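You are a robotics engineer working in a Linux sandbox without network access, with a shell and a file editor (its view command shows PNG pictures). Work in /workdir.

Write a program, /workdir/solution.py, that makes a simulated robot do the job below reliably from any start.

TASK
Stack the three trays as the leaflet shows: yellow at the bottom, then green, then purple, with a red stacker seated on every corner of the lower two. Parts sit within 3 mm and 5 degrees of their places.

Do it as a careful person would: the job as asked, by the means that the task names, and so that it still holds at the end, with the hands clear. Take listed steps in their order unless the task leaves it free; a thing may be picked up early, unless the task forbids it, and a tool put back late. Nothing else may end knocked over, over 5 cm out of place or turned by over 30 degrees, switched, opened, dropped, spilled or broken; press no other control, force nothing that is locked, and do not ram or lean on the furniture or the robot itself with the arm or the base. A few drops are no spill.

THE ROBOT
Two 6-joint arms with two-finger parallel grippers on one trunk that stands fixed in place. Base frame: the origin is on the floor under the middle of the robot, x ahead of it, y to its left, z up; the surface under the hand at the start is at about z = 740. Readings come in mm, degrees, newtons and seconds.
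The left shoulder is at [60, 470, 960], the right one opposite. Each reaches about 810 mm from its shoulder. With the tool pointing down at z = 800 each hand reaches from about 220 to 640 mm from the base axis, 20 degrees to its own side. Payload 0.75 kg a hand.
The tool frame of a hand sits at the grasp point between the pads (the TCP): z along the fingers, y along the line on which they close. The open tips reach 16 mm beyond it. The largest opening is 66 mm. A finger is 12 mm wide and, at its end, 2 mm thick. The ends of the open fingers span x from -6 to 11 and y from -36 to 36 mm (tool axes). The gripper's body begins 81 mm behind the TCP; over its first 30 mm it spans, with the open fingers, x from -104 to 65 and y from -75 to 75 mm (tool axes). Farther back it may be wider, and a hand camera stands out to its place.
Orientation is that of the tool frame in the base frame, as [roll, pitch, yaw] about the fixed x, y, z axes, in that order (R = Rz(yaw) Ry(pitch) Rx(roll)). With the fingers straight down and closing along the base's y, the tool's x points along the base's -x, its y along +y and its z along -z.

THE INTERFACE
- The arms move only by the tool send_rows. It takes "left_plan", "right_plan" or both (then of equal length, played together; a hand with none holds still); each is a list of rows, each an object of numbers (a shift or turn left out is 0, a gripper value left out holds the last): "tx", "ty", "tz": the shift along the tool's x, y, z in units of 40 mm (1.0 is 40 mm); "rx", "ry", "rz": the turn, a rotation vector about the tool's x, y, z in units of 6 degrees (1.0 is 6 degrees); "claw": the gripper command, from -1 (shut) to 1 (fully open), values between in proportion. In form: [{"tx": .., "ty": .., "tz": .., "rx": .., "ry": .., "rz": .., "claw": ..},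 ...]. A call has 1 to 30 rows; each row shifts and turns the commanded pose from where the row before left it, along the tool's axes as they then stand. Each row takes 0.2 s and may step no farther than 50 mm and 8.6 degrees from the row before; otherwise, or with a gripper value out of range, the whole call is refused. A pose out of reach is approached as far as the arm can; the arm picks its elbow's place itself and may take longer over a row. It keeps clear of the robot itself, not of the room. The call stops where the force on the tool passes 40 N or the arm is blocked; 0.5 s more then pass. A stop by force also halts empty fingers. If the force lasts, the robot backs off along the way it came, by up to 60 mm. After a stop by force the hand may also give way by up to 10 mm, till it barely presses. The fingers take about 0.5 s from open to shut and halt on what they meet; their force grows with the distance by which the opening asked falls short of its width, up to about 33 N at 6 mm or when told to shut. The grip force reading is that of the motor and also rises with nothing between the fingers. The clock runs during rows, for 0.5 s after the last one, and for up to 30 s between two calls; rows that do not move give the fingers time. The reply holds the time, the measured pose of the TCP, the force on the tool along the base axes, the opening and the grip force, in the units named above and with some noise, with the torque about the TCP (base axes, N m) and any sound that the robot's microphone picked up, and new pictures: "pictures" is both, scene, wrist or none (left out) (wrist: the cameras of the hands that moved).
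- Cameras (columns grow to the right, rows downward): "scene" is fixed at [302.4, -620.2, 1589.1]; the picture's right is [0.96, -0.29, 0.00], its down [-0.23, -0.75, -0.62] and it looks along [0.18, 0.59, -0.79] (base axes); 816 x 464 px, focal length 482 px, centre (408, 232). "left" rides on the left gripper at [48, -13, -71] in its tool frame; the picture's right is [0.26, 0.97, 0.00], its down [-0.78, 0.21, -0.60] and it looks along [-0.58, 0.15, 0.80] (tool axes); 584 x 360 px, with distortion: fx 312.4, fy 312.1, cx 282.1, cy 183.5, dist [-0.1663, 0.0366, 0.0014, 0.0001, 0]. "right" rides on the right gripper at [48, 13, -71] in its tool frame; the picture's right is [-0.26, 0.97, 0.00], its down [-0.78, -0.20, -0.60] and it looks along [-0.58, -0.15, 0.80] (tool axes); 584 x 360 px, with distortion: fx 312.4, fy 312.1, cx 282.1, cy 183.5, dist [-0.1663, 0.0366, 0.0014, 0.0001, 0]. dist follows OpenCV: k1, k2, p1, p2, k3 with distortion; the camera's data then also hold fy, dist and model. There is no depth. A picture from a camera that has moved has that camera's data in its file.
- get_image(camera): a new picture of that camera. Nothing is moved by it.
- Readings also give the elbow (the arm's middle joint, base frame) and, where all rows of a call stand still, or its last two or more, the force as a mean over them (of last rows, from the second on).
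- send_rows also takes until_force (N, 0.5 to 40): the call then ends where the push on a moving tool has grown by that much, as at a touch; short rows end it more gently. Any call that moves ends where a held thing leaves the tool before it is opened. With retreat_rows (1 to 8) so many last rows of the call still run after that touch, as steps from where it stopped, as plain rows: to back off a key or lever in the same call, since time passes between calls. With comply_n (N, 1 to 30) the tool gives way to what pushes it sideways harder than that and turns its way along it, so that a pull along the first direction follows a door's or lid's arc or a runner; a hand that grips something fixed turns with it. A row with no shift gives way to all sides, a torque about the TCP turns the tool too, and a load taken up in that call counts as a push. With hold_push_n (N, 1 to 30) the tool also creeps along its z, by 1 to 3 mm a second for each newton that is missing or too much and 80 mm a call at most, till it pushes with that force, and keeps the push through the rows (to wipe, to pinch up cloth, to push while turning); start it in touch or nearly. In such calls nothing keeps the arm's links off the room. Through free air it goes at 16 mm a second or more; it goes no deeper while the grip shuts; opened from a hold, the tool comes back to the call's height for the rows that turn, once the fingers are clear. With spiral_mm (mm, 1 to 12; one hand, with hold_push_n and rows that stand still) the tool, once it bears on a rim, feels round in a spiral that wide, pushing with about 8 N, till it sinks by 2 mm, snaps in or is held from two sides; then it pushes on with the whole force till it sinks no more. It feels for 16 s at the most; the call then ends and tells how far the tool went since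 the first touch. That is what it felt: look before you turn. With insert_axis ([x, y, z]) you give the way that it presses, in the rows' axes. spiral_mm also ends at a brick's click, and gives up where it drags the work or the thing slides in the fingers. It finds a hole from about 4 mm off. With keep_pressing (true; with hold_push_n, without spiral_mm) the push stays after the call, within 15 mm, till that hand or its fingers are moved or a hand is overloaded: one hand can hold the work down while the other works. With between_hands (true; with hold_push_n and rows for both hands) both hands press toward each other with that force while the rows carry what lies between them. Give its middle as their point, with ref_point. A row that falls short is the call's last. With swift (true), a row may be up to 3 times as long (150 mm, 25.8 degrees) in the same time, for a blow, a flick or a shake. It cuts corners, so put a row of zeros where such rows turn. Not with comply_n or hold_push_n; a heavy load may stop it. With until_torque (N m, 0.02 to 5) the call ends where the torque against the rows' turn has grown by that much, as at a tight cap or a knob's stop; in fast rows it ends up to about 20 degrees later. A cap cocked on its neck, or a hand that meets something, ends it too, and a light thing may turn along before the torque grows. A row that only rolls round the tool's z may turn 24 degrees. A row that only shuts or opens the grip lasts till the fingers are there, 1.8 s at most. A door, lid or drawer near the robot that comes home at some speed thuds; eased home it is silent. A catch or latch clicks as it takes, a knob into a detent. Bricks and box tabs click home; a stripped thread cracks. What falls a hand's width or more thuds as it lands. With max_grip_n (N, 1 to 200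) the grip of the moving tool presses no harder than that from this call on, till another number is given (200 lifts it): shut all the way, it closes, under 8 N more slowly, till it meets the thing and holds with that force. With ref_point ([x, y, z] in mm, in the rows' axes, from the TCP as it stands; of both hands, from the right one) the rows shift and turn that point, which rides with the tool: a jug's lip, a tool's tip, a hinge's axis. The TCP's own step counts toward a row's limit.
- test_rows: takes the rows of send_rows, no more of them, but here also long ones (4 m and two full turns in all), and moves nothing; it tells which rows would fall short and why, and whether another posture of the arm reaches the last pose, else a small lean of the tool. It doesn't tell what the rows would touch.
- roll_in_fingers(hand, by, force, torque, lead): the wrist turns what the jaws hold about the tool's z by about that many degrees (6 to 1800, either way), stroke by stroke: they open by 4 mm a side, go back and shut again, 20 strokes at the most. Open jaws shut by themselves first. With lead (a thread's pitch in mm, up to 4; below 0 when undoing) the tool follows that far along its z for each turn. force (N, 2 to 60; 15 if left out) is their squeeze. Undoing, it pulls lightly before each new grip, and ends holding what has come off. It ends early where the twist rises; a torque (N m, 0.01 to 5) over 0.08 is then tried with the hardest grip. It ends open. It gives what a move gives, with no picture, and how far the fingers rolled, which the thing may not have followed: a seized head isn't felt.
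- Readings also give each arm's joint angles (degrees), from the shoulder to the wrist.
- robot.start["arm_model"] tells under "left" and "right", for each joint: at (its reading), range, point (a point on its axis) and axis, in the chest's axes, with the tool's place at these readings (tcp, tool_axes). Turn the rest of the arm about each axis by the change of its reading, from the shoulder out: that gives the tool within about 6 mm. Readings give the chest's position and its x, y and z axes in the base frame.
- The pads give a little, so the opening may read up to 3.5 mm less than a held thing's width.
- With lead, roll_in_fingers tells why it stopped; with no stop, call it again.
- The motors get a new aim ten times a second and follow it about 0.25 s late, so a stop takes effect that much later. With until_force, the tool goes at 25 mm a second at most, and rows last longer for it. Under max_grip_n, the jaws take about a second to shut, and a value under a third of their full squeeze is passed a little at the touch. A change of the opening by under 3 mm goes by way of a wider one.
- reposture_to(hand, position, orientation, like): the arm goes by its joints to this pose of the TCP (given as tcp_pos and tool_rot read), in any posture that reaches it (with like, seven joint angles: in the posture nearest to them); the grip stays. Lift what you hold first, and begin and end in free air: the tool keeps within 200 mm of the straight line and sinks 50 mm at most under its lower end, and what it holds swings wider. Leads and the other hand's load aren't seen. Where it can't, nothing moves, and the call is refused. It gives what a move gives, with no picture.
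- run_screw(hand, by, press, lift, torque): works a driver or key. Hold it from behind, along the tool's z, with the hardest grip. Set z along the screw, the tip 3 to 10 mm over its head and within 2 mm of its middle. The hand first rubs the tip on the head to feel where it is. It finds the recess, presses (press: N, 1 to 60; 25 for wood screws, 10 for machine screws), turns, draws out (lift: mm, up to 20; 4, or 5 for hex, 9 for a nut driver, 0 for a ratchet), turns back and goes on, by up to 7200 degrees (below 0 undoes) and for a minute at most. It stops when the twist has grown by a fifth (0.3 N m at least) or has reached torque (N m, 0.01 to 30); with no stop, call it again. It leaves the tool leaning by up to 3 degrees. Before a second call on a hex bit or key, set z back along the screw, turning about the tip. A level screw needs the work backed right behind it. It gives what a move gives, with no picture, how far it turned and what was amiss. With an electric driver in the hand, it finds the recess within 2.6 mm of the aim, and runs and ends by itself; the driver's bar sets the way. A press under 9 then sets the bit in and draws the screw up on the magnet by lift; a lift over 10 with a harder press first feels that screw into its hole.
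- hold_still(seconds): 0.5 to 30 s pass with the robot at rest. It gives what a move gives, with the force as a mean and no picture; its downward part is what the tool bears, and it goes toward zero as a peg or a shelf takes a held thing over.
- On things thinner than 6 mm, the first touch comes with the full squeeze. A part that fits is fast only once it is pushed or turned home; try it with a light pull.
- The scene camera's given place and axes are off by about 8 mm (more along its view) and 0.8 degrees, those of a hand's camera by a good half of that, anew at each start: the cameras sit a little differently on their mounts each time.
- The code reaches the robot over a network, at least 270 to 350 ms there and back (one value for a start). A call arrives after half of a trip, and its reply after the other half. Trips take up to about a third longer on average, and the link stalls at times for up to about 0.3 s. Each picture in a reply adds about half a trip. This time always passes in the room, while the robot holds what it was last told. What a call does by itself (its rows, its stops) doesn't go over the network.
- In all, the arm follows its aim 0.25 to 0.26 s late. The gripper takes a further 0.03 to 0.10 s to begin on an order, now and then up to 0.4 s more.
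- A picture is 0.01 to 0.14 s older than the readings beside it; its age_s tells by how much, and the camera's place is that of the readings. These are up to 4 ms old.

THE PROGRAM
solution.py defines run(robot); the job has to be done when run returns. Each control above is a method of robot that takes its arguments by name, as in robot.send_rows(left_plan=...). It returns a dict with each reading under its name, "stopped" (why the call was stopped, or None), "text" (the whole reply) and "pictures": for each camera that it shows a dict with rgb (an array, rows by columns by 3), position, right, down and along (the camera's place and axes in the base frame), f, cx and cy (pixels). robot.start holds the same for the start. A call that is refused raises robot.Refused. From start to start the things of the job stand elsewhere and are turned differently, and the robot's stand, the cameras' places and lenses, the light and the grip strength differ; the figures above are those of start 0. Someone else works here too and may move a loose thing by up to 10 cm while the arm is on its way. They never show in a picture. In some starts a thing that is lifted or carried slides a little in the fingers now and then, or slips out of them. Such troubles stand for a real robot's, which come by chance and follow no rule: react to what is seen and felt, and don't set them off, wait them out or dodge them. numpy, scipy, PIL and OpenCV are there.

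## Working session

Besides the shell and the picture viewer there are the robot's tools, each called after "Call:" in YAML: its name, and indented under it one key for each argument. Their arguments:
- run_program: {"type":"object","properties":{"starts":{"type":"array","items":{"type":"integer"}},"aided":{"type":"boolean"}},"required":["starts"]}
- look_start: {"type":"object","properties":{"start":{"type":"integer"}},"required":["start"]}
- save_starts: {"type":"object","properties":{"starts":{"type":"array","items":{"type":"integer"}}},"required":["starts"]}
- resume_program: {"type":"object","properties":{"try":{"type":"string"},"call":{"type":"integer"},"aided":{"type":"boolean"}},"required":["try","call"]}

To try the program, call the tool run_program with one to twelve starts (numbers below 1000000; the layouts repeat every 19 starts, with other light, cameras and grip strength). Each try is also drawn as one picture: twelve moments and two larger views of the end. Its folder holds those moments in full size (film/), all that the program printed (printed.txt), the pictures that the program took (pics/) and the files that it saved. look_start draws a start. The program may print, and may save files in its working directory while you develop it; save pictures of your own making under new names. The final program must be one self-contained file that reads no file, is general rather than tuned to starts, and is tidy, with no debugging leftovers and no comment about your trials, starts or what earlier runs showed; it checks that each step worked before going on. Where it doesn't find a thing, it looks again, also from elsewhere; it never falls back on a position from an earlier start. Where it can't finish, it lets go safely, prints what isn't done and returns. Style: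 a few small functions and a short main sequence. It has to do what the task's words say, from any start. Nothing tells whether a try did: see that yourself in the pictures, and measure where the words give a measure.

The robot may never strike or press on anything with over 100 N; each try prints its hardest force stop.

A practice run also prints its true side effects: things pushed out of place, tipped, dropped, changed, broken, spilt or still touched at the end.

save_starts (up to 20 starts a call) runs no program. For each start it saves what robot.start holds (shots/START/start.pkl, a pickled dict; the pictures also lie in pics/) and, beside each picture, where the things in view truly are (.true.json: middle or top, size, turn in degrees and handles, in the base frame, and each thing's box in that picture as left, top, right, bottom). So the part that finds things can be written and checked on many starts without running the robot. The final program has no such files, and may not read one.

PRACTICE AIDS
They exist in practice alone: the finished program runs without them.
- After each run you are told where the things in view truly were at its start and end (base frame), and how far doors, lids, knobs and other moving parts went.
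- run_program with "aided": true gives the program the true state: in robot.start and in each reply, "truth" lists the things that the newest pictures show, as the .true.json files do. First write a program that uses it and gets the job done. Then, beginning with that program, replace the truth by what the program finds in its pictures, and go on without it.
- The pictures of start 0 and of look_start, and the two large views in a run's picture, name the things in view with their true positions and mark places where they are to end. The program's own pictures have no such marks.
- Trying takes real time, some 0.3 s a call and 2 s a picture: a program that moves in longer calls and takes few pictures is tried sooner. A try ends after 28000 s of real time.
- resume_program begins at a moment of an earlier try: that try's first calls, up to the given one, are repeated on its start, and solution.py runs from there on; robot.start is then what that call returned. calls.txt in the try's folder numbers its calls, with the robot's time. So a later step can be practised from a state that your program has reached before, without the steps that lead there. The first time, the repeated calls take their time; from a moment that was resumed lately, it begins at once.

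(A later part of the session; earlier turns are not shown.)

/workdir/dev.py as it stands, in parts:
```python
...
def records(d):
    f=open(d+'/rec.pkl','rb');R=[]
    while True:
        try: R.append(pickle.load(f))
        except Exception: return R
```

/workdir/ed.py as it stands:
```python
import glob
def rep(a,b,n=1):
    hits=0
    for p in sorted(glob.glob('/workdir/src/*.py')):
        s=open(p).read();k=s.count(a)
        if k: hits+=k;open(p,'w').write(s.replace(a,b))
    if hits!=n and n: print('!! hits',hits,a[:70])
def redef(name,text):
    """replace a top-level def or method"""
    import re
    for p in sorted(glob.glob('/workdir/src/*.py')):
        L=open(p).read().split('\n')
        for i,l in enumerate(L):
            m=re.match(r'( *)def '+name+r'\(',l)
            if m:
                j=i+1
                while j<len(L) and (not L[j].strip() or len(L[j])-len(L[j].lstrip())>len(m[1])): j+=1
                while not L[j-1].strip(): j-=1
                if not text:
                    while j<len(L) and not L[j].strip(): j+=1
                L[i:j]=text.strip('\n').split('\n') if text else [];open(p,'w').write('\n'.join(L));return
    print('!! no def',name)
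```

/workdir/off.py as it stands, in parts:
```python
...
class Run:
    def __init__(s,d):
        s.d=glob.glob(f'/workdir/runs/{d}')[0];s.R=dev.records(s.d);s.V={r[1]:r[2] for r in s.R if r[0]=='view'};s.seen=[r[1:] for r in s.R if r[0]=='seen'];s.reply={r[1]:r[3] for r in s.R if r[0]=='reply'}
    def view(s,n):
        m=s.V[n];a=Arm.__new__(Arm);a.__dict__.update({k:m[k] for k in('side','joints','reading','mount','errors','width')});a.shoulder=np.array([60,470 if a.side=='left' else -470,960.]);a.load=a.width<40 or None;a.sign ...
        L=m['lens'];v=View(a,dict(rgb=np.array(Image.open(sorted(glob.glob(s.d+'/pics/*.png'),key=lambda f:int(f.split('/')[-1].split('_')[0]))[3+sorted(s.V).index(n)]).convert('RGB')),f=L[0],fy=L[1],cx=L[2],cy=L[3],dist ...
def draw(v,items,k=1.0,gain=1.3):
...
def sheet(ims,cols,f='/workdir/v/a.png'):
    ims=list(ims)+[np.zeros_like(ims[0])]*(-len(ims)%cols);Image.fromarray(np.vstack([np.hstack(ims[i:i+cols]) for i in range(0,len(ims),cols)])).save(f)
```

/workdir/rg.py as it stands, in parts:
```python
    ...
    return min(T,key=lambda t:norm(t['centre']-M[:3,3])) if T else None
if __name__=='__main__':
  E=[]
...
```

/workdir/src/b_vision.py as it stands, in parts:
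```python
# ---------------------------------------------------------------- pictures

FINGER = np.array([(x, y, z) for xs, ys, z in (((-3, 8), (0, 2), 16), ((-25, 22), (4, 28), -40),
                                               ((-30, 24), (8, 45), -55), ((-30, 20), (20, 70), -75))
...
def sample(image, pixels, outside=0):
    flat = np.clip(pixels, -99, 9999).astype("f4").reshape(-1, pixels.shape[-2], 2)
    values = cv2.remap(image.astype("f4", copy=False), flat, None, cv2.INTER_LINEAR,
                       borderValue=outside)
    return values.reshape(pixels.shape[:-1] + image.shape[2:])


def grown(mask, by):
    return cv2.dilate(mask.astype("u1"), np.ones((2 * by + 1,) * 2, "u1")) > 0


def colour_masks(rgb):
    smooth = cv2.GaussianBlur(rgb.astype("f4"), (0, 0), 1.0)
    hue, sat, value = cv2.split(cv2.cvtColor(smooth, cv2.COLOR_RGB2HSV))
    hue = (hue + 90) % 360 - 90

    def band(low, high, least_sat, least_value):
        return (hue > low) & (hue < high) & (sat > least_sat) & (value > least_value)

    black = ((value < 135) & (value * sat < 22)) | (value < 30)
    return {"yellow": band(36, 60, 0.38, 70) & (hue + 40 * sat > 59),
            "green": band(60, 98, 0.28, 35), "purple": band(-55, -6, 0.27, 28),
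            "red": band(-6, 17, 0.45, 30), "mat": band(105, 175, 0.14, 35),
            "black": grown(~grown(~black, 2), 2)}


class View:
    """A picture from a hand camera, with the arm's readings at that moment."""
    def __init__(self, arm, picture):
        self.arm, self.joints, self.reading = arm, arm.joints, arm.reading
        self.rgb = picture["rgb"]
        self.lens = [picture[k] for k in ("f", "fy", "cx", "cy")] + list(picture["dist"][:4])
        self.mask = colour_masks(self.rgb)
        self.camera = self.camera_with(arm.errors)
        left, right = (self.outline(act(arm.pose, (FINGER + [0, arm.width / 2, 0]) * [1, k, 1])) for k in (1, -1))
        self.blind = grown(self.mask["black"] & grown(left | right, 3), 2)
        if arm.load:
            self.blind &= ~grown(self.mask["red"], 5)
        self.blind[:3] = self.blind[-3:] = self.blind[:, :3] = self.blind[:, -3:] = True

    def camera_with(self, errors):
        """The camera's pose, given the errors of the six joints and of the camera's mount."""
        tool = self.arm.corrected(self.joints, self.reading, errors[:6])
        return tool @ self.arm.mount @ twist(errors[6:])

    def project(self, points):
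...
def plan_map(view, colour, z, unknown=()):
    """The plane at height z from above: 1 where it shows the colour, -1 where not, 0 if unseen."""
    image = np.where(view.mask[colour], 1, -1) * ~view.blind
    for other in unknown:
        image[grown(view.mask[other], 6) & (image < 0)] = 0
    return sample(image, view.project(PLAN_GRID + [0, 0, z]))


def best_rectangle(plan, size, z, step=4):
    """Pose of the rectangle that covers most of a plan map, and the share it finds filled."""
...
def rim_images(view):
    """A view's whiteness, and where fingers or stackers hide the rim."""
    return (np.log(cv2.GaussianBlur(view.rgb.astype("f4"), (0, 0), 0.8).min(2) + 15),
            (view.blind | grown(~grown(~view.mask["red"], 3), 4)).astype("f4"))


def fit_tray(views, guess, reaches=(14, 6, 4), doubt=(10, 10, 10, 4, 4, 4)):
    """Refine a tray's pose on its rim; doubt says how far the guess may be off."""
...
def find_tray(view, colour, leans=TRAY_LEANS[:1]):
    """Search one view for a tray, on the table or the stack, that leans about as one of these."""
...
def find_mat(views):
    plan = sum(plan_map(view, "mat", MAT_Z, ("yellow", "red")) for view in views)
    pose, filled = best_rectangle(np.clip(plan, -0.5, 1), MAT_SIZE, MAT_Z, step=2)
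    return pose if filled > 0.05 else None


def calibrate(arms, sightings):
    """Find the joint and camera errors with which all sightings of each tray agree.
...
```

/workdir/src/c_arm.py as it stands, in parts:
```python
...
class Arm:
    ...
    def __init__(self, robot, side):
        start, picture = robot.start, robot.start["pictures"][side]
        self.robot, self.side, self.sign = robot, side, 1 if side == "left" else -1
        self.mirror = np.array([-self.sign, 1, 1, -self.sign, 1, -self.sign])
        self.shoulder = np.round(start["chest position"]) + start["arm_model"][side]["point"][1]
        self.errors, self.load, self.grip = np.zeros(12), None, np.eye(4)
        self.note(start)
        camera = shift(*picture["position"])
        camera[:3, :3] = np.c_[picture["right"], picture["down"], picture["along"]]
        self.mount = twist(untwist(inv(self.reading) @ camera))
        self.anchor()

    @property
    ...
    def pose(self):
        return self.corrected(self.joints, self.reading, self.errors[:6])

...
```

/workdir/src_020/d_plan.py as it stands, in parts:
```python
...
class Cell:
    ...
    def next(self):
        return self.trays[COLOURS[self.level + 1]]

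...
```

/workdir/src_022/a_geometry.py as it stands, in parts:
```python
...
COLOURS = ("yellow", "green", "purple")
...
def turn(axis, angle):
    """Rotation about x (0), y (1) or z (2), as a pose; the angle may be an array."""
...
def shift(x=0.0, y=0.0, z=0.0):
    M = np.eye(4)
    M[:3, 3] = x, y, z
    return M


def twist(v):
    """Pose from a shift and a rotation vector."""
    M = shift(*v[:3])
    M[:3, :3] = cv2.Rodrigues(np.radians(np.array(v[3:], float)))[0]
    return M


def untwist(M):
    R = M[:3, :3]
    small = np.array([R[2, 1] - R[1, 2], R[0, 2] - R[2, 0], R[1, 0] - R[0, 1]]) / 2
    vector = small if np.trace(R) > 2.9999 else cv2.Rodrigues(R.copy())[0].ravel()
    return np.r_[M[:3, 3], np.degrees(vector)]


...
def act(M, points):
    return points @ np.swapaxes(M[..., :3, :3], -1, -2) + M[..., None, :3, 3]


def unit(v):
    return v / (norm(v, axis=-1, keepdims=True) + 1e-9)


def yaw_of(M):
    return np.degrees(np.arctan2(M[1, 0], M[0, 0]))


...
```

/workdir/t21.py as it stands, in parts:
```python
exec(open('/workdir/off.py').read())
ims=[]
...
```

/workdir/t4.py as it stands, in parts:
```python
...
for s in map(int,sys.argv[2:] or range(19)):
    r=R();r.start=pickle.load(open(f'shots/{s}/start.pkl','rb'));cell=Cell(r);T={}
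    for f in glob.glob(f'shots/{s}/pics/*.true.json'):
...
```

View /workdir/v/a.png

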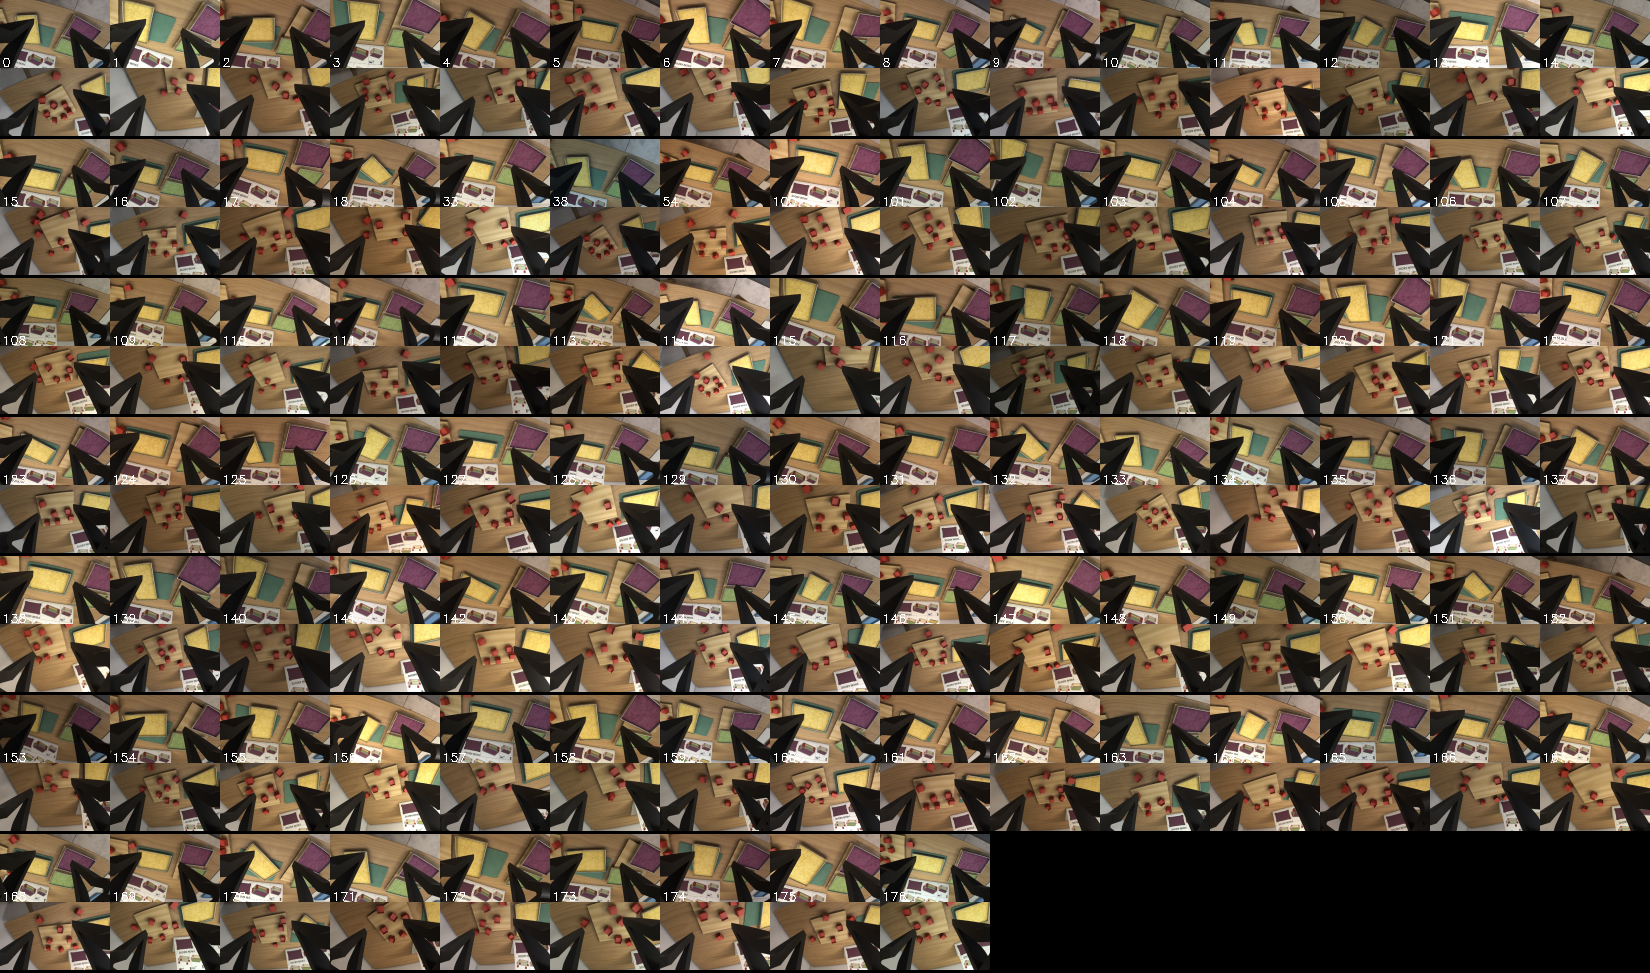

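```bash
cd /workdir; cat > t22.py <<'X'
# colour statistics of the start pictures
exec(open('/workdir/off.py').read())
import os,json
import matplotlib; matplotlib.use('Agg'); import matplotlib.pyplot as plt
WOOD=np.array([165,125,82.])
def wb(rgb):
    pixels=cv2.resize(rgb,None,fx=.25,fy=.25,interpolation=cv2.INTER_AREA).reshape(-1,3)
    gains=WOOD/(pixels[pixels[:,0]>np.percentile(pixels[:,0],40)]+.5);tints=np.log(gains/gains[:,1:2]);c=0
    for radius in (0.3,0.2,0.1,0.06):
        w=norm(tints-c,axis=1)<radius;c=np.median(tints[w],0)
    return np.median(gains[w],0),w.mean()
if __name__=='__main__':
    D={};G=[]
    for s in sorted(map(int,os.listdir('shots'))):
        st=pickle.load(open(f'shots/{s}/start.pkl','rb'))
        for side in('left','right'):
            p=st['pictures'][side];g,sh=wb(p['rgb']);G.append([s,*np.log(g/g[1])[::2],g[1],sh])
            v=View.__new__(View);v.lens=[p[k] for k in("f","fy","cx","cy")]+list(p['dist'][:4]);v.camera=shift(*p['position']);v.camera[:3,:3]=np.c_[p['right'],p['down'],p['along']]
            sm=cv2.GaussianBlur(p['rgb'].astype('f4'),(0,0),1);M=colour_masks(p['rgb']*g)
            for t in json.load(open(f'shots/{s}/pics/000_{side}.true.json'))['things']:
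                for nm,c in zip(('egg','pea','berry','mat','corner'),COLOURS+('mat','red')):
                    if nm in t['name']:
                        l,tp,r,b=np.array(t['box']).clip(0).astype(int);m=np.zeros_like(M[c]);m[tp:b,l:r]=1;m&=~grown(~M[c],2)
                        if m.sum()>300: x=np.median(sm[m],0);D.setdefault(c,[]).append([x,x*g])
    G=np.array(G);print(G.min(0),G.mean(0),G.max(0),G.std(0))
    for k in(1,2,3): o=np.argsort(G[:,k]);print(k,G[o[:6],0],G[o[-6:],0])
    f,ax=plt.subplots(1,3,figsize=(16,4.5));ax[0].scatter(G[:,1],G[:,2],c=G[:,3])
    for c,x in D.items():
        h=cv2.cvtColor(np.array(x,'f4'),cv2.COLOR_RGB2HSV)
        for k in(0,1): ax[1+k].scatter((h[:,k,0]+90)%360-90,h[:,k,1],s=6,label=c);ax[1+k].grid(True)
    plt.tight_layout();plt.savefig('v/a.png')
X
python3 t22.py
```

```text
Traceback (most recent call last):
  File "/workdir/t22.py", line 4, in <module>
    import matplotlib; matplotlib.use('Agg'); import matplotlib.pyplot as plt
    ^^^^^^^^^^^^^^^^^
ModuleNotFoundError: No module named 'matplotlib'
```

View /workdir/v/a.png

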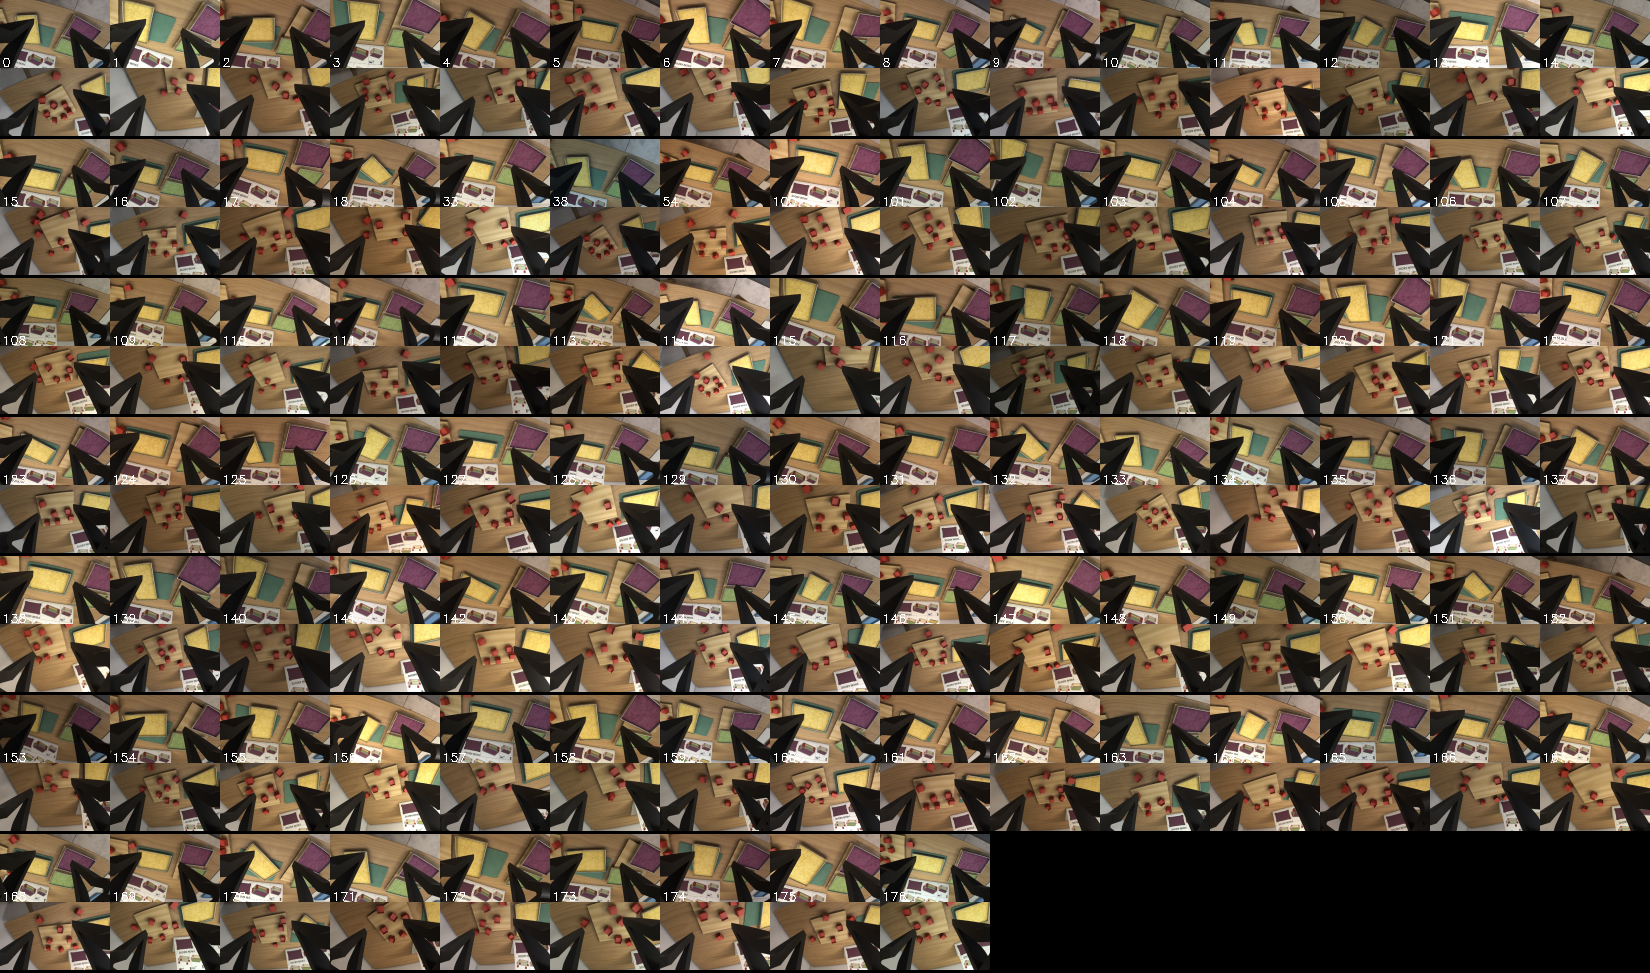

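```bash
cd /workdir && python3 - <<'X'
s=open('t22.py').read().replace("import matplotlib; matplotlib.use('Agg'); import matplotlib.pyplot as plt\n","")
s=s[:s.index("    f,ax=plt")]+'''    for c,x in D.items():
        h=cv2.cvtColor(np.array(x,'f4'),cv2.COLOR_RGB2HSV);P=lambda a:np.percentile(a,(0,5,50,95,100))
        for k in(0,1): print(c,len(x),k,P((h[:,k,0]+90)%360-90).round(),P(h[:,k,1]),P(h[:,k,2]).round())
'''
open('t22.py','w').write(s)
X
python3 t22.py
```

```text
Traceback (most recent call last):
  File "/workdir/t22.py", line 22, in <module>
    l,tp,r,b=np.array(t['box']).clip(0).astype(int);m=np.zeros_like(M[c]);m[tp:b,l:r]=1;m&=~grown(~M[c],2)
                      ~^^^^^^^
KeyError: 'box'
```

```bash
cd /workdir && K=$(python3 -c "
import json;t=json.load(open('shots/0/pics/000_left.true.json'))['things'][0];print([k for k in t if 'box' in k or 'pix' in k or 'px' in k][0])"); echo $K; sed -i "s/t\['box'\]/t['$K']/" t22.py; python3 t22.py
```

```text
boxTraceback (most recent call last):
  File "/workdir/t22.py", line 22, in <module>
    l,tp,r,b=np.array(t['box']).clip(0).astype(int);m=np.zeros_like(M[c]);m[tp:b,l:r]=1;m&=~grown(~M[c],2)
                      ~^^^^^^^
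KeyError: 'box'
```

```bash
cd /workdir && sed -i "s/if nm in t\['name'\]:/if nm in t['name'] and 'box' in t:/" t22.py; python3 t22.py
```

```text
[ 0.   -0.04 -0.18  0.82  0.35] [110.32   0.04  -0.04   1.19   0.5 ] [176.     0.21   0.08   1.77   0.66] [55.69  0.03  0.04  0.19  0.07]
1 [ 18.  54. 162.  11. 125. 134.] [136. 134.  33.   1. 176.  38.]
2 [ 38.   9. 129. 136. 165. 114.] [162. 124. 147. 108. 113.  18.]
3 [136.   1. 114.  13. 156. 114.] [124. 153. 117. 102. 140. 112.]
yellow 197 0 [39. 41. 44. 50. 61.] [0.39 0.48 0.53 0.58 0.61] [132. 165. 211. 254. 255.]
yellow 197 1 [40. 41. 42. 45. 49.] [0.48 0.53 0.57 0.59 0.6 ] [218. 225. 253. 289. 306.]
green 94 0 [ 63.  68.  75.  83. 107.] [0.32 0.36 0.39 0.43 0.44] [ 99. 122. 150. 184. 198.]
green 94 1 [64. 65. 68. 71. 71.] [0.4  0.41 0.42 0.43 0.44] [138. 146. 165. 175. 179.]
purple 100 0 [-68. -34. -24. -17. -14.] [0.32 0.38 0.42 0.45 0.46] [ 71.  83. 104. 127. 137.]
purple 100 1 [-22. -19. -17. -15. -14.] [0.42 0.43 0.44 0.45 0.45] [111. 114. 118. 125. 132.]
mat 182 0 [ 99. 113. 135. 151. 169.] [0.18 0.2  0.23 0.27 0.37] [ 47.  61.  93. 128. 166.]
mat 182 1 [109. 111. 117. 128. 131.] [0.18 0.19 0.22 0.23 0.24] [ 66.  82. 111. 141. 154.]
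red 820 0 [ 3.  5.  7.  9. 11.] [0.47 0.55 0.69 0.8  0.85] [ 60.  88. 125. 180. 239.]
red 820 1 [ 5.  6.  7.  9. 11.] [0.55 0.58 0.7  0.81 0.86] [ 84. 120. 160. 206. 258.]
```

```bash
cd /workdir && python3 - <<'X'
from ed import *
rep('''def colour_masks(rgb):
    smooth = cv2.GaussianBlur(rgb.astype("f4"), (0, 0), 1.0)
''','''def colour_balance(rgb):
    """The gains that give the table's wood, which fills most of the picture, its usual colour."""
    pixels = cv2.blur(rgb, (4, 4))[::4, ::4].reshape(-1, 3)
    gains = WOOD / (pixels[pixels[:, 0] >= np.percentile(pixels[:, 0], 40)] + 0.5)
    tints, middle = np.log(gains / gains[:, 1:2]), 0
    for share in (80, 60, 45, 35):
        distance = norm(tints - middle, axis=1)
        wood = distance <= np.percentile(distance, share)
        middle = np.median(tints[wood], 0)
    return np.median(gains[wood], 0).astype("f4")


def colour_masks(rgb):
    smooth = cv2.GaussianBlur(rgb, (0, 0), 1.0)
''')
rep('''FINGER = np.array''','''WOOD = np.array([137, 108, 74])
FINGER = np.array''')
rep('self.rgb = picture["rgb"]','self.rgb = picture["rgb"] * arm.gains')
rep('view.rgb.astype("f4")','view.rgb',2)
rep('''        self.mount = twist(untwist(inv(self.reading) @ camera))
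''','''        self.mount = twist(untwist(inv(self.reading) @ camera))
        self.gains = colour_balance(picture["rgb"])
''')
s=open('off.py').read()
s=s.replace("a.grip=np.eye(4)\n","a.grip=np.eye(4);a.gains=s.gains[a.side]\n").replace("s.R=dev.records(s.d);","s.R=dev.records(s.d);s.gains={k:colour_balance(np.array(Image.open(sorted(glob.glob(f'{s.d}/pics/*{k}.png'))[0]).convert('RGB'))) for k in('left','right')};")
open('off.py','w').write(s)
X
ls runs/024_start33/pics | head -8; cat > t21.py <<'X'
exec(open('/workdir/off.py').read())
ims=[]
for d in sorted(sum((glob.glob('runs/'+a) for a in sys.argv[1:]),[])):
    R=Run(d[5:]);n0=int(next(l for l in open(d+'/trace.txt') if 'calibrate' in l).split()[0]);vs=[R.view(n) for n in [n for n in sorted(R.V) if n<=n0][-12:]];o=[]
    for v in vs:
        f=find_tray(v,'yellow');o.append(f and f'{f.sides}:{100*f.support:.0f}')
        if not f:
            g,fl=best_rectangle(plan_map(v,'yellow',764),(232,142),770);f=fit_tray([v],g,(18,10,5,4));o[-1]=f'({fl:.2f} {f.sides}:{100*f.support:.0f})';ims.append(draw(v,[('tray',f.pose)],gain=1))
    m=find_mat(vs);print(d[5:],*o,m is not None and (m[:2,3].round(),round(yaw_of(m))))
if ims: sheet(ims[:6],3)
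X
python3 t21.py '024*' '022*' '021*'
```

```text
000_left.json
000_left.png
000_right.json
000_right.png
000_scene.json
000_scene.png
005_left.json
005_left.png
021_start19 4:99 4:91 4:100 4:100 4:100 4:100 4:100 4:96 4:100 3:97 4:100 4:95 (array([568., -24.]), 88)
021_start22 4:98 4:100 4:97 4:98 4:100 4:100 4:100 (0.36 2:52) 4:98 4:96 4:98 4:96 (array([508.,  24.]), 86)
021_start23 4:93 4:94 4:99 4:93 4:100 4:96 4:100 4:100 4:95 4:94 4:99 4:96 (array([548., -16.]), 88)
021_start25 4:100 4:95 4:96 4:100 4:100 4:100 4:98 4:94 4:98 3:97 4:99 4:87 (array([500., -44.]), 92)
021_start26 4:96 4:93 4:97 4:97 4:100 4:98 4:99 4:92 4:97 4:97 4:92 4:97 (array([504., -28.]), 72)
021_start28 4:88 4:76 4:95 4:99 4:99 3:100 4:99 4:100 4:100 4:100 4:100 4:100 (array([540.,  68.]), 86)
021_start34 4:89 4:86 4:94 4:93 4:100 3:100 4:100 4:100 4:99 4:99 4:100 3:100 (array([552., -32.]), 90)
021_start36 4:97 4:96 4:95 4:99 4:100 4:100 4:100 4:100 3:99 4:100 4:100 4:100 (array([464.,  12.]), 98)
022_start20 4:96 4:84 4:87 4:97 4:96 4:99 4:98 4:96 (0.81 4:67) 4:95 4:94 4:96 (array([480.,   4.]), 90)
022_start21 4:100 3:97 4:91 4:96 4:100 4:99 4:98 4:99 4:99 4:99 4:97 3:100 (array([540., -32.]), 88)
022_start24 4:99 4:84 4:92 4:100 4:100 4:98 4:100 3:100 3:100 4:100 4:100 4:100 (array([512.,  64.]), 6)
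022_start27 4:99 (0.61 2:73) 4:98 4:100 4:100 4:96 4:100 4:100 4:100 4:100 4:100 3:99 (array([464.,  32.]), 86)
022_start29 4:97 4:87 4:98 4:100 4:100 4:100 4:99 4:99 4:100 4:100 4:100 3:99 (array([512., -16.]), 88)
022_start30 4:96 4:100 4:98 4:96 4:100 4:99 4:99 4:99 4:90 4:93 4:94 4:100 (array([576., -32.]), 88)
022_start31 4:94 4:98 4:96 4:94 4:99 4:100 4:100 4:99 4:100 4:100 4:99 4:95 (array([532.,  12.]), 88)
022_start32 4:99 4:91 3:96 4:100 4:99 4:98 4:96 4:95 4:100 4:99 4:99 4:93 (array([512.,  64.]), 88)
022_start35 4:97 4:90 4:98 4:100 4:100 3:100 4:100 4:97 4:100 4:100 4:100 3:100 (array([552.,  20.]), 90)
022_start37 4:73 (0.91 3:69) 4:93 4:100 4:100 3:100 4:100 4:97 4:98 4:100 4:100 4:99 (array([544.,  64.]), 80)
024_start25 4:100 4:95 4:93 4:99 4:100 4:100 4:97 4:94 4:99 3:96 4:99 4:87 (array([500., -40.]), 92)
024_start30 4:96 4:100 4:98 4:98 4:95 4:100 4:99 4:99 4:89 4:92 4:92 4:100 (array([576., -32.]), 88)
024_start33 4:88 4:90 4:98 4:99 4:100 3:100 (0.30 3:70) (0.37 4:80) 4:99 4:100 4:100 (0.39 4:100) (array([596., -60.]), 0)
024_start34 4:90 4:81 4:95 4:92 4:100 3:100 4:99 4:100 4:99 4:100 4:100 3:100 (array([552., -32.]), 90)
024_start35 4:98 4:88 4:97 4:100 4:100 3:100 4:96 4:96 4:100 4:100 4:99 3:100 (array([552.,  20.]), 90)
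024_start38 4:96 4:99 4:99 4:99 4:100 4:100 4:100 4:94 4:100 3:96 4:98 4:100 (array([572., -24.]), 88)
024_start44 4:100 4:92 4:95 4:97 4:99 4:97 4:100 4:95 4:99 4:100 4:99 4:98 (array([508., -44.]), 94)
024_start49 4:98 4:98 4:97 4:97 4:99 4:100 4:99 4:99 4:98 4:97 4:98 4:100 (array([572., -32.]), 88)
024_start53 3:72 4:98 4:97 4:97 4:100 3:100 4:100 4:100 4:99 4:99 4:100 3:100 (array([552., -36.]), 90)
024_start54 4:96 4:89 4:99 4:100 4:100 3:100 4:99 4:97 4:100 4:98 4:100 3:100 (array([548.,  16.]), 86)
```

View /workdir/v/a.png

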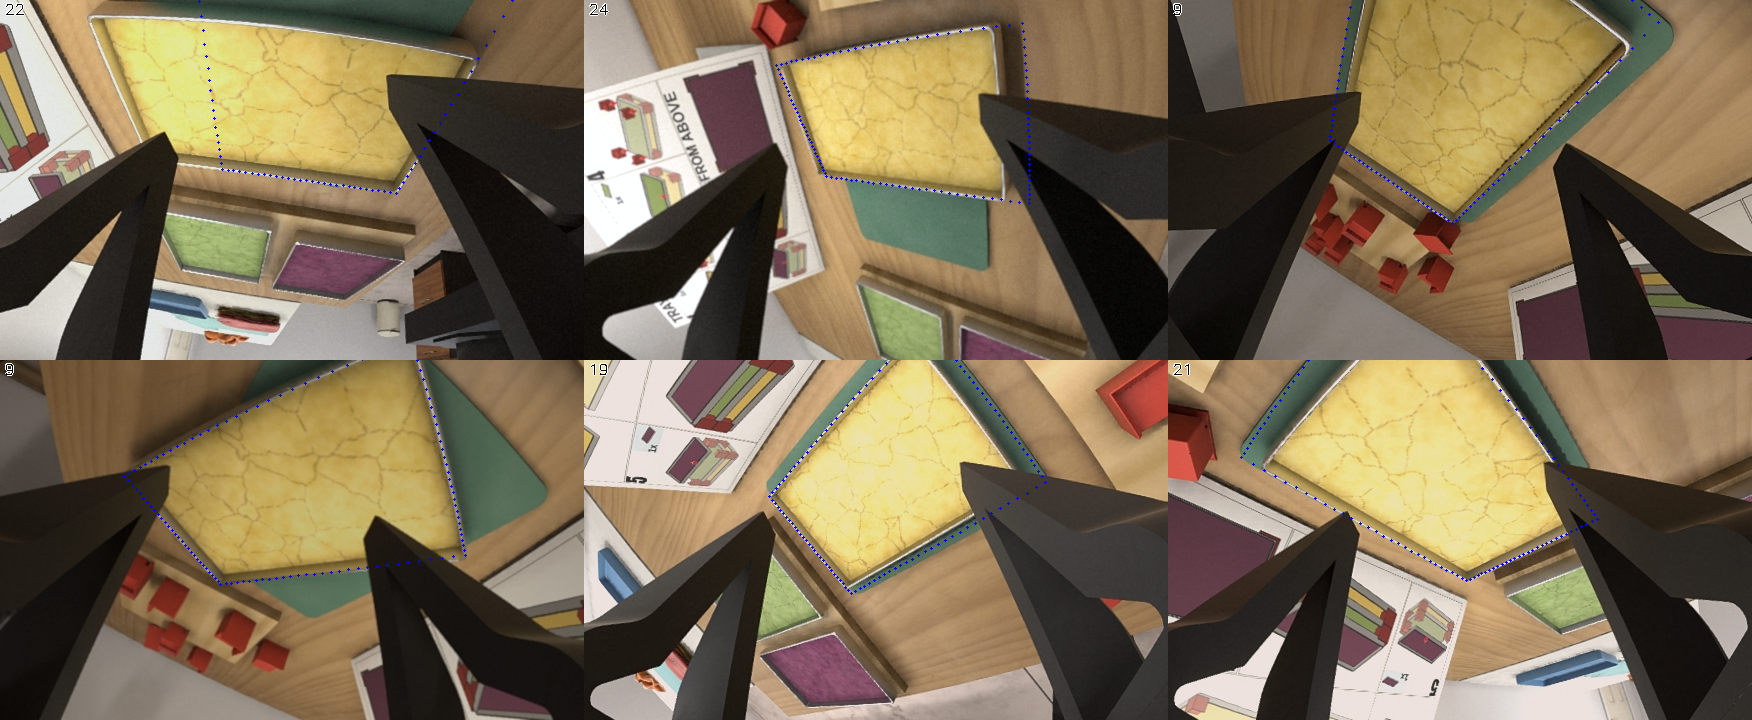

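```bash
cd /workdir; cat > t23.py <<'X'
# labelled colour samples from recorded surveys
exec(open('/workdir/off.py').read())
rng=np.random.default_rng(0);D=[]
N=('egg','pea','berry','mat','board','table')
for d in sorted(glob.glob('runs/02[0124]*')):
    R=Run(d[5:]);f=[r for r in R.R if r[0]=='find'];ns=[n for n in sorted(R.V) if n<=(f[0][1] if f else 40)]
    T={(t['name'],tuple(np.round(t['centre'],-1))):t for n in ns for t in R.reply[n].get('truth') or []}
    T=sorted(T.values(),key=lambda t:t['centre'][2])
    P=np.c_[rng.uniform(300,680,6000),rng.uniform(-500,500,6000),np.full(6000,740.)];L=np.full(6000,5)
    for t in T:
        m=(abs(act(inv(shift(*t['centre'])@turn(2,t['yaw'])),P)[:,:2])-np.array(t['size'][:2])/2).max(1)
        k=next((i for i,n in enumerate(N) if n in t['name']),-1);L[m<(22 if k>=0 else 35)]=-1;L[m<-18]=k;P[m<0,2]=t['centre'][2]+(5 if k>2 else 0)
    for n in ns:
        v=R.view(n);u=v.project(P);ok=(sample(grown(v.blind,10),u,1)==0)&(L>=0)&(unit(P-v.camera[:3,3])[:,2]<-.6)
        c=sample(cv2.GaussianBlur(v.rgb,(0,0),1),u)[ok];D.append(np.c_[L[ok],np.full(ok.sum(),int(d.split('start')[1])*2+(v.arm.side=='right')),c,c/v.arm.gains])
np.save('v/colours.npy',np.vstack(D).astype('f4'))
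X
python3 t23.py; cat > t24.py <<'X'
import numpy as np,cv2
np.set_printoptions(precision=2,suppress=True,linewidth=200)
D=np.load('v/colours.npy');N=('egg','pea','berry','mat','board','table');P=lambda a:np.percentile(a,(1,5,50,95,99))
for k,n in enumerate(N):
    for clip in(0,1,2):
        x=D[(D[:,0]==k)&((D[:,5:7]>250).sum(1)==clip)]
        if len(x)<200: continue
        h=cv2.cvtColor(x[None,:,2:5].copy(),cv2.COLOR_RGB2HSV)[0]
        print(n,clip,len(x),'H',P((h[:,0]+90)%360-90).round(),'S',P(h[:,1]),'G',P(x[:,3]).round(),'r/g',P(x[:,2]/x[:,3]),'b/g',P(x[:,4]/x[:,3]))
X
python3 t24.py
```

```text
egg 0 170012 H [42. 43. 44. 46. 48.] S [0.43 0.48 0.53 0.57 0.59] G [114. 147. 183. 224. 240.] r/g [1.1  1.12 1.16 1.19 1.2 ] b/g [0.49 0.5  0.54 0.59 0.64]
egg 1 22549 H [43. 44. 48. 57. 62.] S [0.39 0.42 0.49 0.55 0.57] G [163. 168. 192. 222. 231.] r/g [0.99 1.02 1.11 1.17 1.18] b/g [0.5  0.52 0.56 0.61 0.63]
egg 2 1284 H [50. 51. 53. 66. 69.] S [0.3  0.33 0.4  0.46 0.47] G [194. 197. 226. 241. 245.] r/g [0.95 0.96 1.05 1.06 1.07] b/g [0.53 0.55 0.62 0.7  0.73]
pea 0 52942 H [39. 70. 74. 77. 79.] S [0.35 0.38 0.4  0.42 0.44] G [ 98. 114. 141. 167. 179.] r/g [0.87 0.88 0.91 0.94 1.1 ] b/g [0.57 0.58 0.6  0.63 0.69]
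berry 0 38818 H [-27. -26. -23. -20. -17.] S [0.37 0.39 0.42 0.44 0.45] G [42. 47. 57. 69. 77.] r/g [1.32 1.64 1.71 1.79 1.83] b/g [1.1  1.22 1.27 1.32 1.34]
mat 0 22213 H [ 38. 122. 132. 143. 144.] S [0.18 0.21 0.24 0.26 0.48] G [ 78.  91. 112. 139. 152.] r/g [0.73 0.74 0.76 0.8  1.19] b/g [0.65 0.8  0.82 0.85 0.86]
board 0 40613 H [34. 35. 37. 39. 39.] S [0.36 0.38 0.42 0.47 0.49] G [105. 117. 146. 181. 197.] r/g [1.15 1.16 1.2  1.23 1.25] b/g [0.64 0.65 0.69 0.73 0.74]
table 0 282597 H [26. 30. 32. 35. 37.] S [0.16 0.38 0.46 0.51 0.53] G [ 45.  81. 110. 154. 173.] r/g [1.08 1.2  1.26 1.31 1.33] b/g [0.63 0.64 0.69 0.76 0.92]
```

```bash
cd /workdir && python3 - <<'X'
from ed import *
redef('colour_masks','''
def colour_masks(rgb, glare):
    """Where a balanced picture shows each colour; in the glare, red is clipped and hues are off."""
    hue, sat, value = cv2.split(cv2.cvtColor(cv2.GaussianBlur(rgb, (0, 0), 1.0), cv2.COLOR_RGB2HSV))
    hue = (hue + 90) % 360 - 90

    def band(low, high, least_sat, least_value):
        return (hue > low) & (hue < high) & (sat > least_sat) & (value > least_value)

    yellow_end = np.where(glare, 80, 60)
    black = ((value < 135) & (value * sat < 22)) | (value < 30)
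    return {"yellow": band(38, yellow_end, np.where(glare, 0.22, 0.38), 70) & (hue + 40 * sat > 59),
            "green": band(yellow_end, 98, 0.28, 35), "purple": band(-55, -6, 0.27, 28),
            "red": band(-6, 17, 0.45, 30), "mat": band(105, 175, 0.14, 35),
            "black": grown(~grown(~black, 2), 2)}
''')
rep('self.mask = colour_masks(self.rgb)','self.mask = colour_masks(self.rgb, grown(picture["rgb"][..., 0] > 250, 2))')
s=open('t21.py').read()
s=s.replace("    m=find_mat(vs);","    S=[(v,'yellow',f) for v in vs for f in [find_tray(v,'yellow')] if f];A={v.arm.side:v.arm for v in vs}\n    for v in vs: v.arm=A[v.arm.side]\n    o.append(calibrate([A['left'],A['right']],S).max().round(1))\n    for v in vs: v.camera=v.camera_with(v.arm.errors)\n    t=next(t for v in vs for t in R.reply[v.n]['truth'] if 'mat' in t['name']);m=find_mat(vs);m[:3,3]-=t['centre'];m=m@turn(2,-(t['yaw']%180));")
open('t21.py','w').write(s)
X
python3 t21.py '024*' '022*' '021*' | sed 's/ [34]:\(9[0-9]\|100\)//g'
```

```text
021_start19 1.9 (array([ 4., -4.]), 0)
021_start22 1.5 (array([3., 6.]), 1)
021_start23 2.2 (array([ 0., -6.]), 1)
021_start25 4:87 1.5 (array([ 5., -3.]), 0)
021_start26 1.3 (array([-5.,  2.]), -2)
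021_start28 4:88 4:76 2.6 (array([-6.,  2.]), 0)
021_start34 4:89 4:86 1.6 (array([-4.,  2.]), 1)
021_start36 2.3 (array([0., 4.]), 0)
022_start20 4:84 4:87 (0.81 4:67) 1.7 (array([-3., -5.]), 0)
022_start21 2.4 (array([-4., -5.]), 0)
022_start24 4:84 34.8 (array([10., -3.]), -1)
022_start27 (0.60 2:73) 1.7 (array([3., 4.]), 0)
022_start29 4:87 1.9 (array([ -1., -10.]), 0)
022_start30 1.6 (array([-2.,  3.]), 0)
022_start31 2.1 (array([ 8., -7.]), 0)
022_start32 1.8 (array([-1.,  1.]), 1)
022_start35 1.9 (array([-2., -3.]), -1)
022_start37 4:73 (0.91 3:69) 1.1 (array([-6., -3.]), 0)
024_start25 4:87 1.5 (array([ 5., -3.]), 0)
024_start30 4:89 1.5 (array([-2., -1.]), 0)
024_start33 4:88 (0.74 3:70) 4:80 34.0 (array([1., 7.]), 0)
024_start34 4:81 1.9 (array([-8.,  2.]), -1)
024_start35 4:88 2.5 (array([-2., -3.]), -1)
024_start38 1.8 (array([ 4., -4.]), 0)
024_start44 1.6 (array([ 5., -3.]), 0)
024_start49 1.5 (array([-2.,  3.]), 0)
024_start53 3:72 44.6 (array([-4., -2.]), -1)
024_start54 4:89 1.8 (array([-2., -3.]), -1)
```

```bash
cd /workdir && cat > t25.py <<'X'
exec(open('/workdir/off.py').read())
ims=[]
for d,idx in (('024_start33',(6,7)),('022_start20',(8,)),('022_start27',(1,)),('022_start37',(0,1)),('024_start53',(0,)),('022_start24',(1,)),('021_start28',(1,))):
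    R=Run(d);n0=int(next(l for l in open(R.d+'/trace.txt') if 'calibrate' in l).split()[0]);ns=[n for n in sorted(R.V) if n<=n0][-12:]
    for i in idx:
        v=R.view(ns[i]);o=[];F=[]
        for z in (750,760,770,780):
            g,fl=best_rectangle(plan_map(v,'yellow',z-6),(232,142),z)
            for re in ((18,10,5,4),(10,7,5,4)):
                f=fit_tray([v],g,re);o.append(f'{f.sides}:{100*f.support:.0f}/{f.pose[2,3]:.0f}');F.append(f)
            o.append('|')
        print(d,i,*o);v.rgb=v.rgb*np.where(v.mask['yellow'],1,.6)[...,None].astype('f4');ims.append(draw(v,[('tray',max(F,key=lambda f:f.support+f.sides/8).pose)],gain=1,k=.7))
sheet(ims,3)
X
python3 t25.py
```

```text
024_start33 6 4:99/752 4:99/752 | 4:99/752 3:70/765 | 3:70/767 3:70/767 | 3:70/769 3:69/771 |
024_start33 7 4:96/755 4:96/755 | 4:96/756 4:79/761 | 4:80/762 4:96/756 | 2:63/780 3:67/786 |
022_start20 8 4:95/754 4:95/754 | 4:95/754 4:95/754 | 4:67/768 4:49/765 | 4:68/769 4:95/754 |
022_start27 1 4:90/752 4:90/752 | 2:73/758 2:73/758 | 2:73/763 2:71/769 | 2:71/779 2:71/779 |
022_start37 0 4:73/767 4:73/767 | 4:73/767 4:73/767 | 4:73/767 4:73/767 | 4:73/767 4:73/767 |
022_start37 1 1:16/760 0:0/750 | 3:69/770 1:22/760 | 3:69/770 3:68/771 | 3:69/773 3:68/772 |
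024_start53 0 4:93/753 4:93/753 | 4:93/753 3:71/760 | 3:72/768 3:72/768 | 3:66/778 3:66/778 |
022_start24 1 4:95/758 4:95/758 | 4:84/761 4:84/761 | 4:84/761 3:87/759 | 4:83/761 2:68/781 |
021_start28 1 4:76/759 3:58/751 | 4:76/759 4:78/759 | 4:76/759 3:76/760 | 3:77/760 2:65/778 |
```

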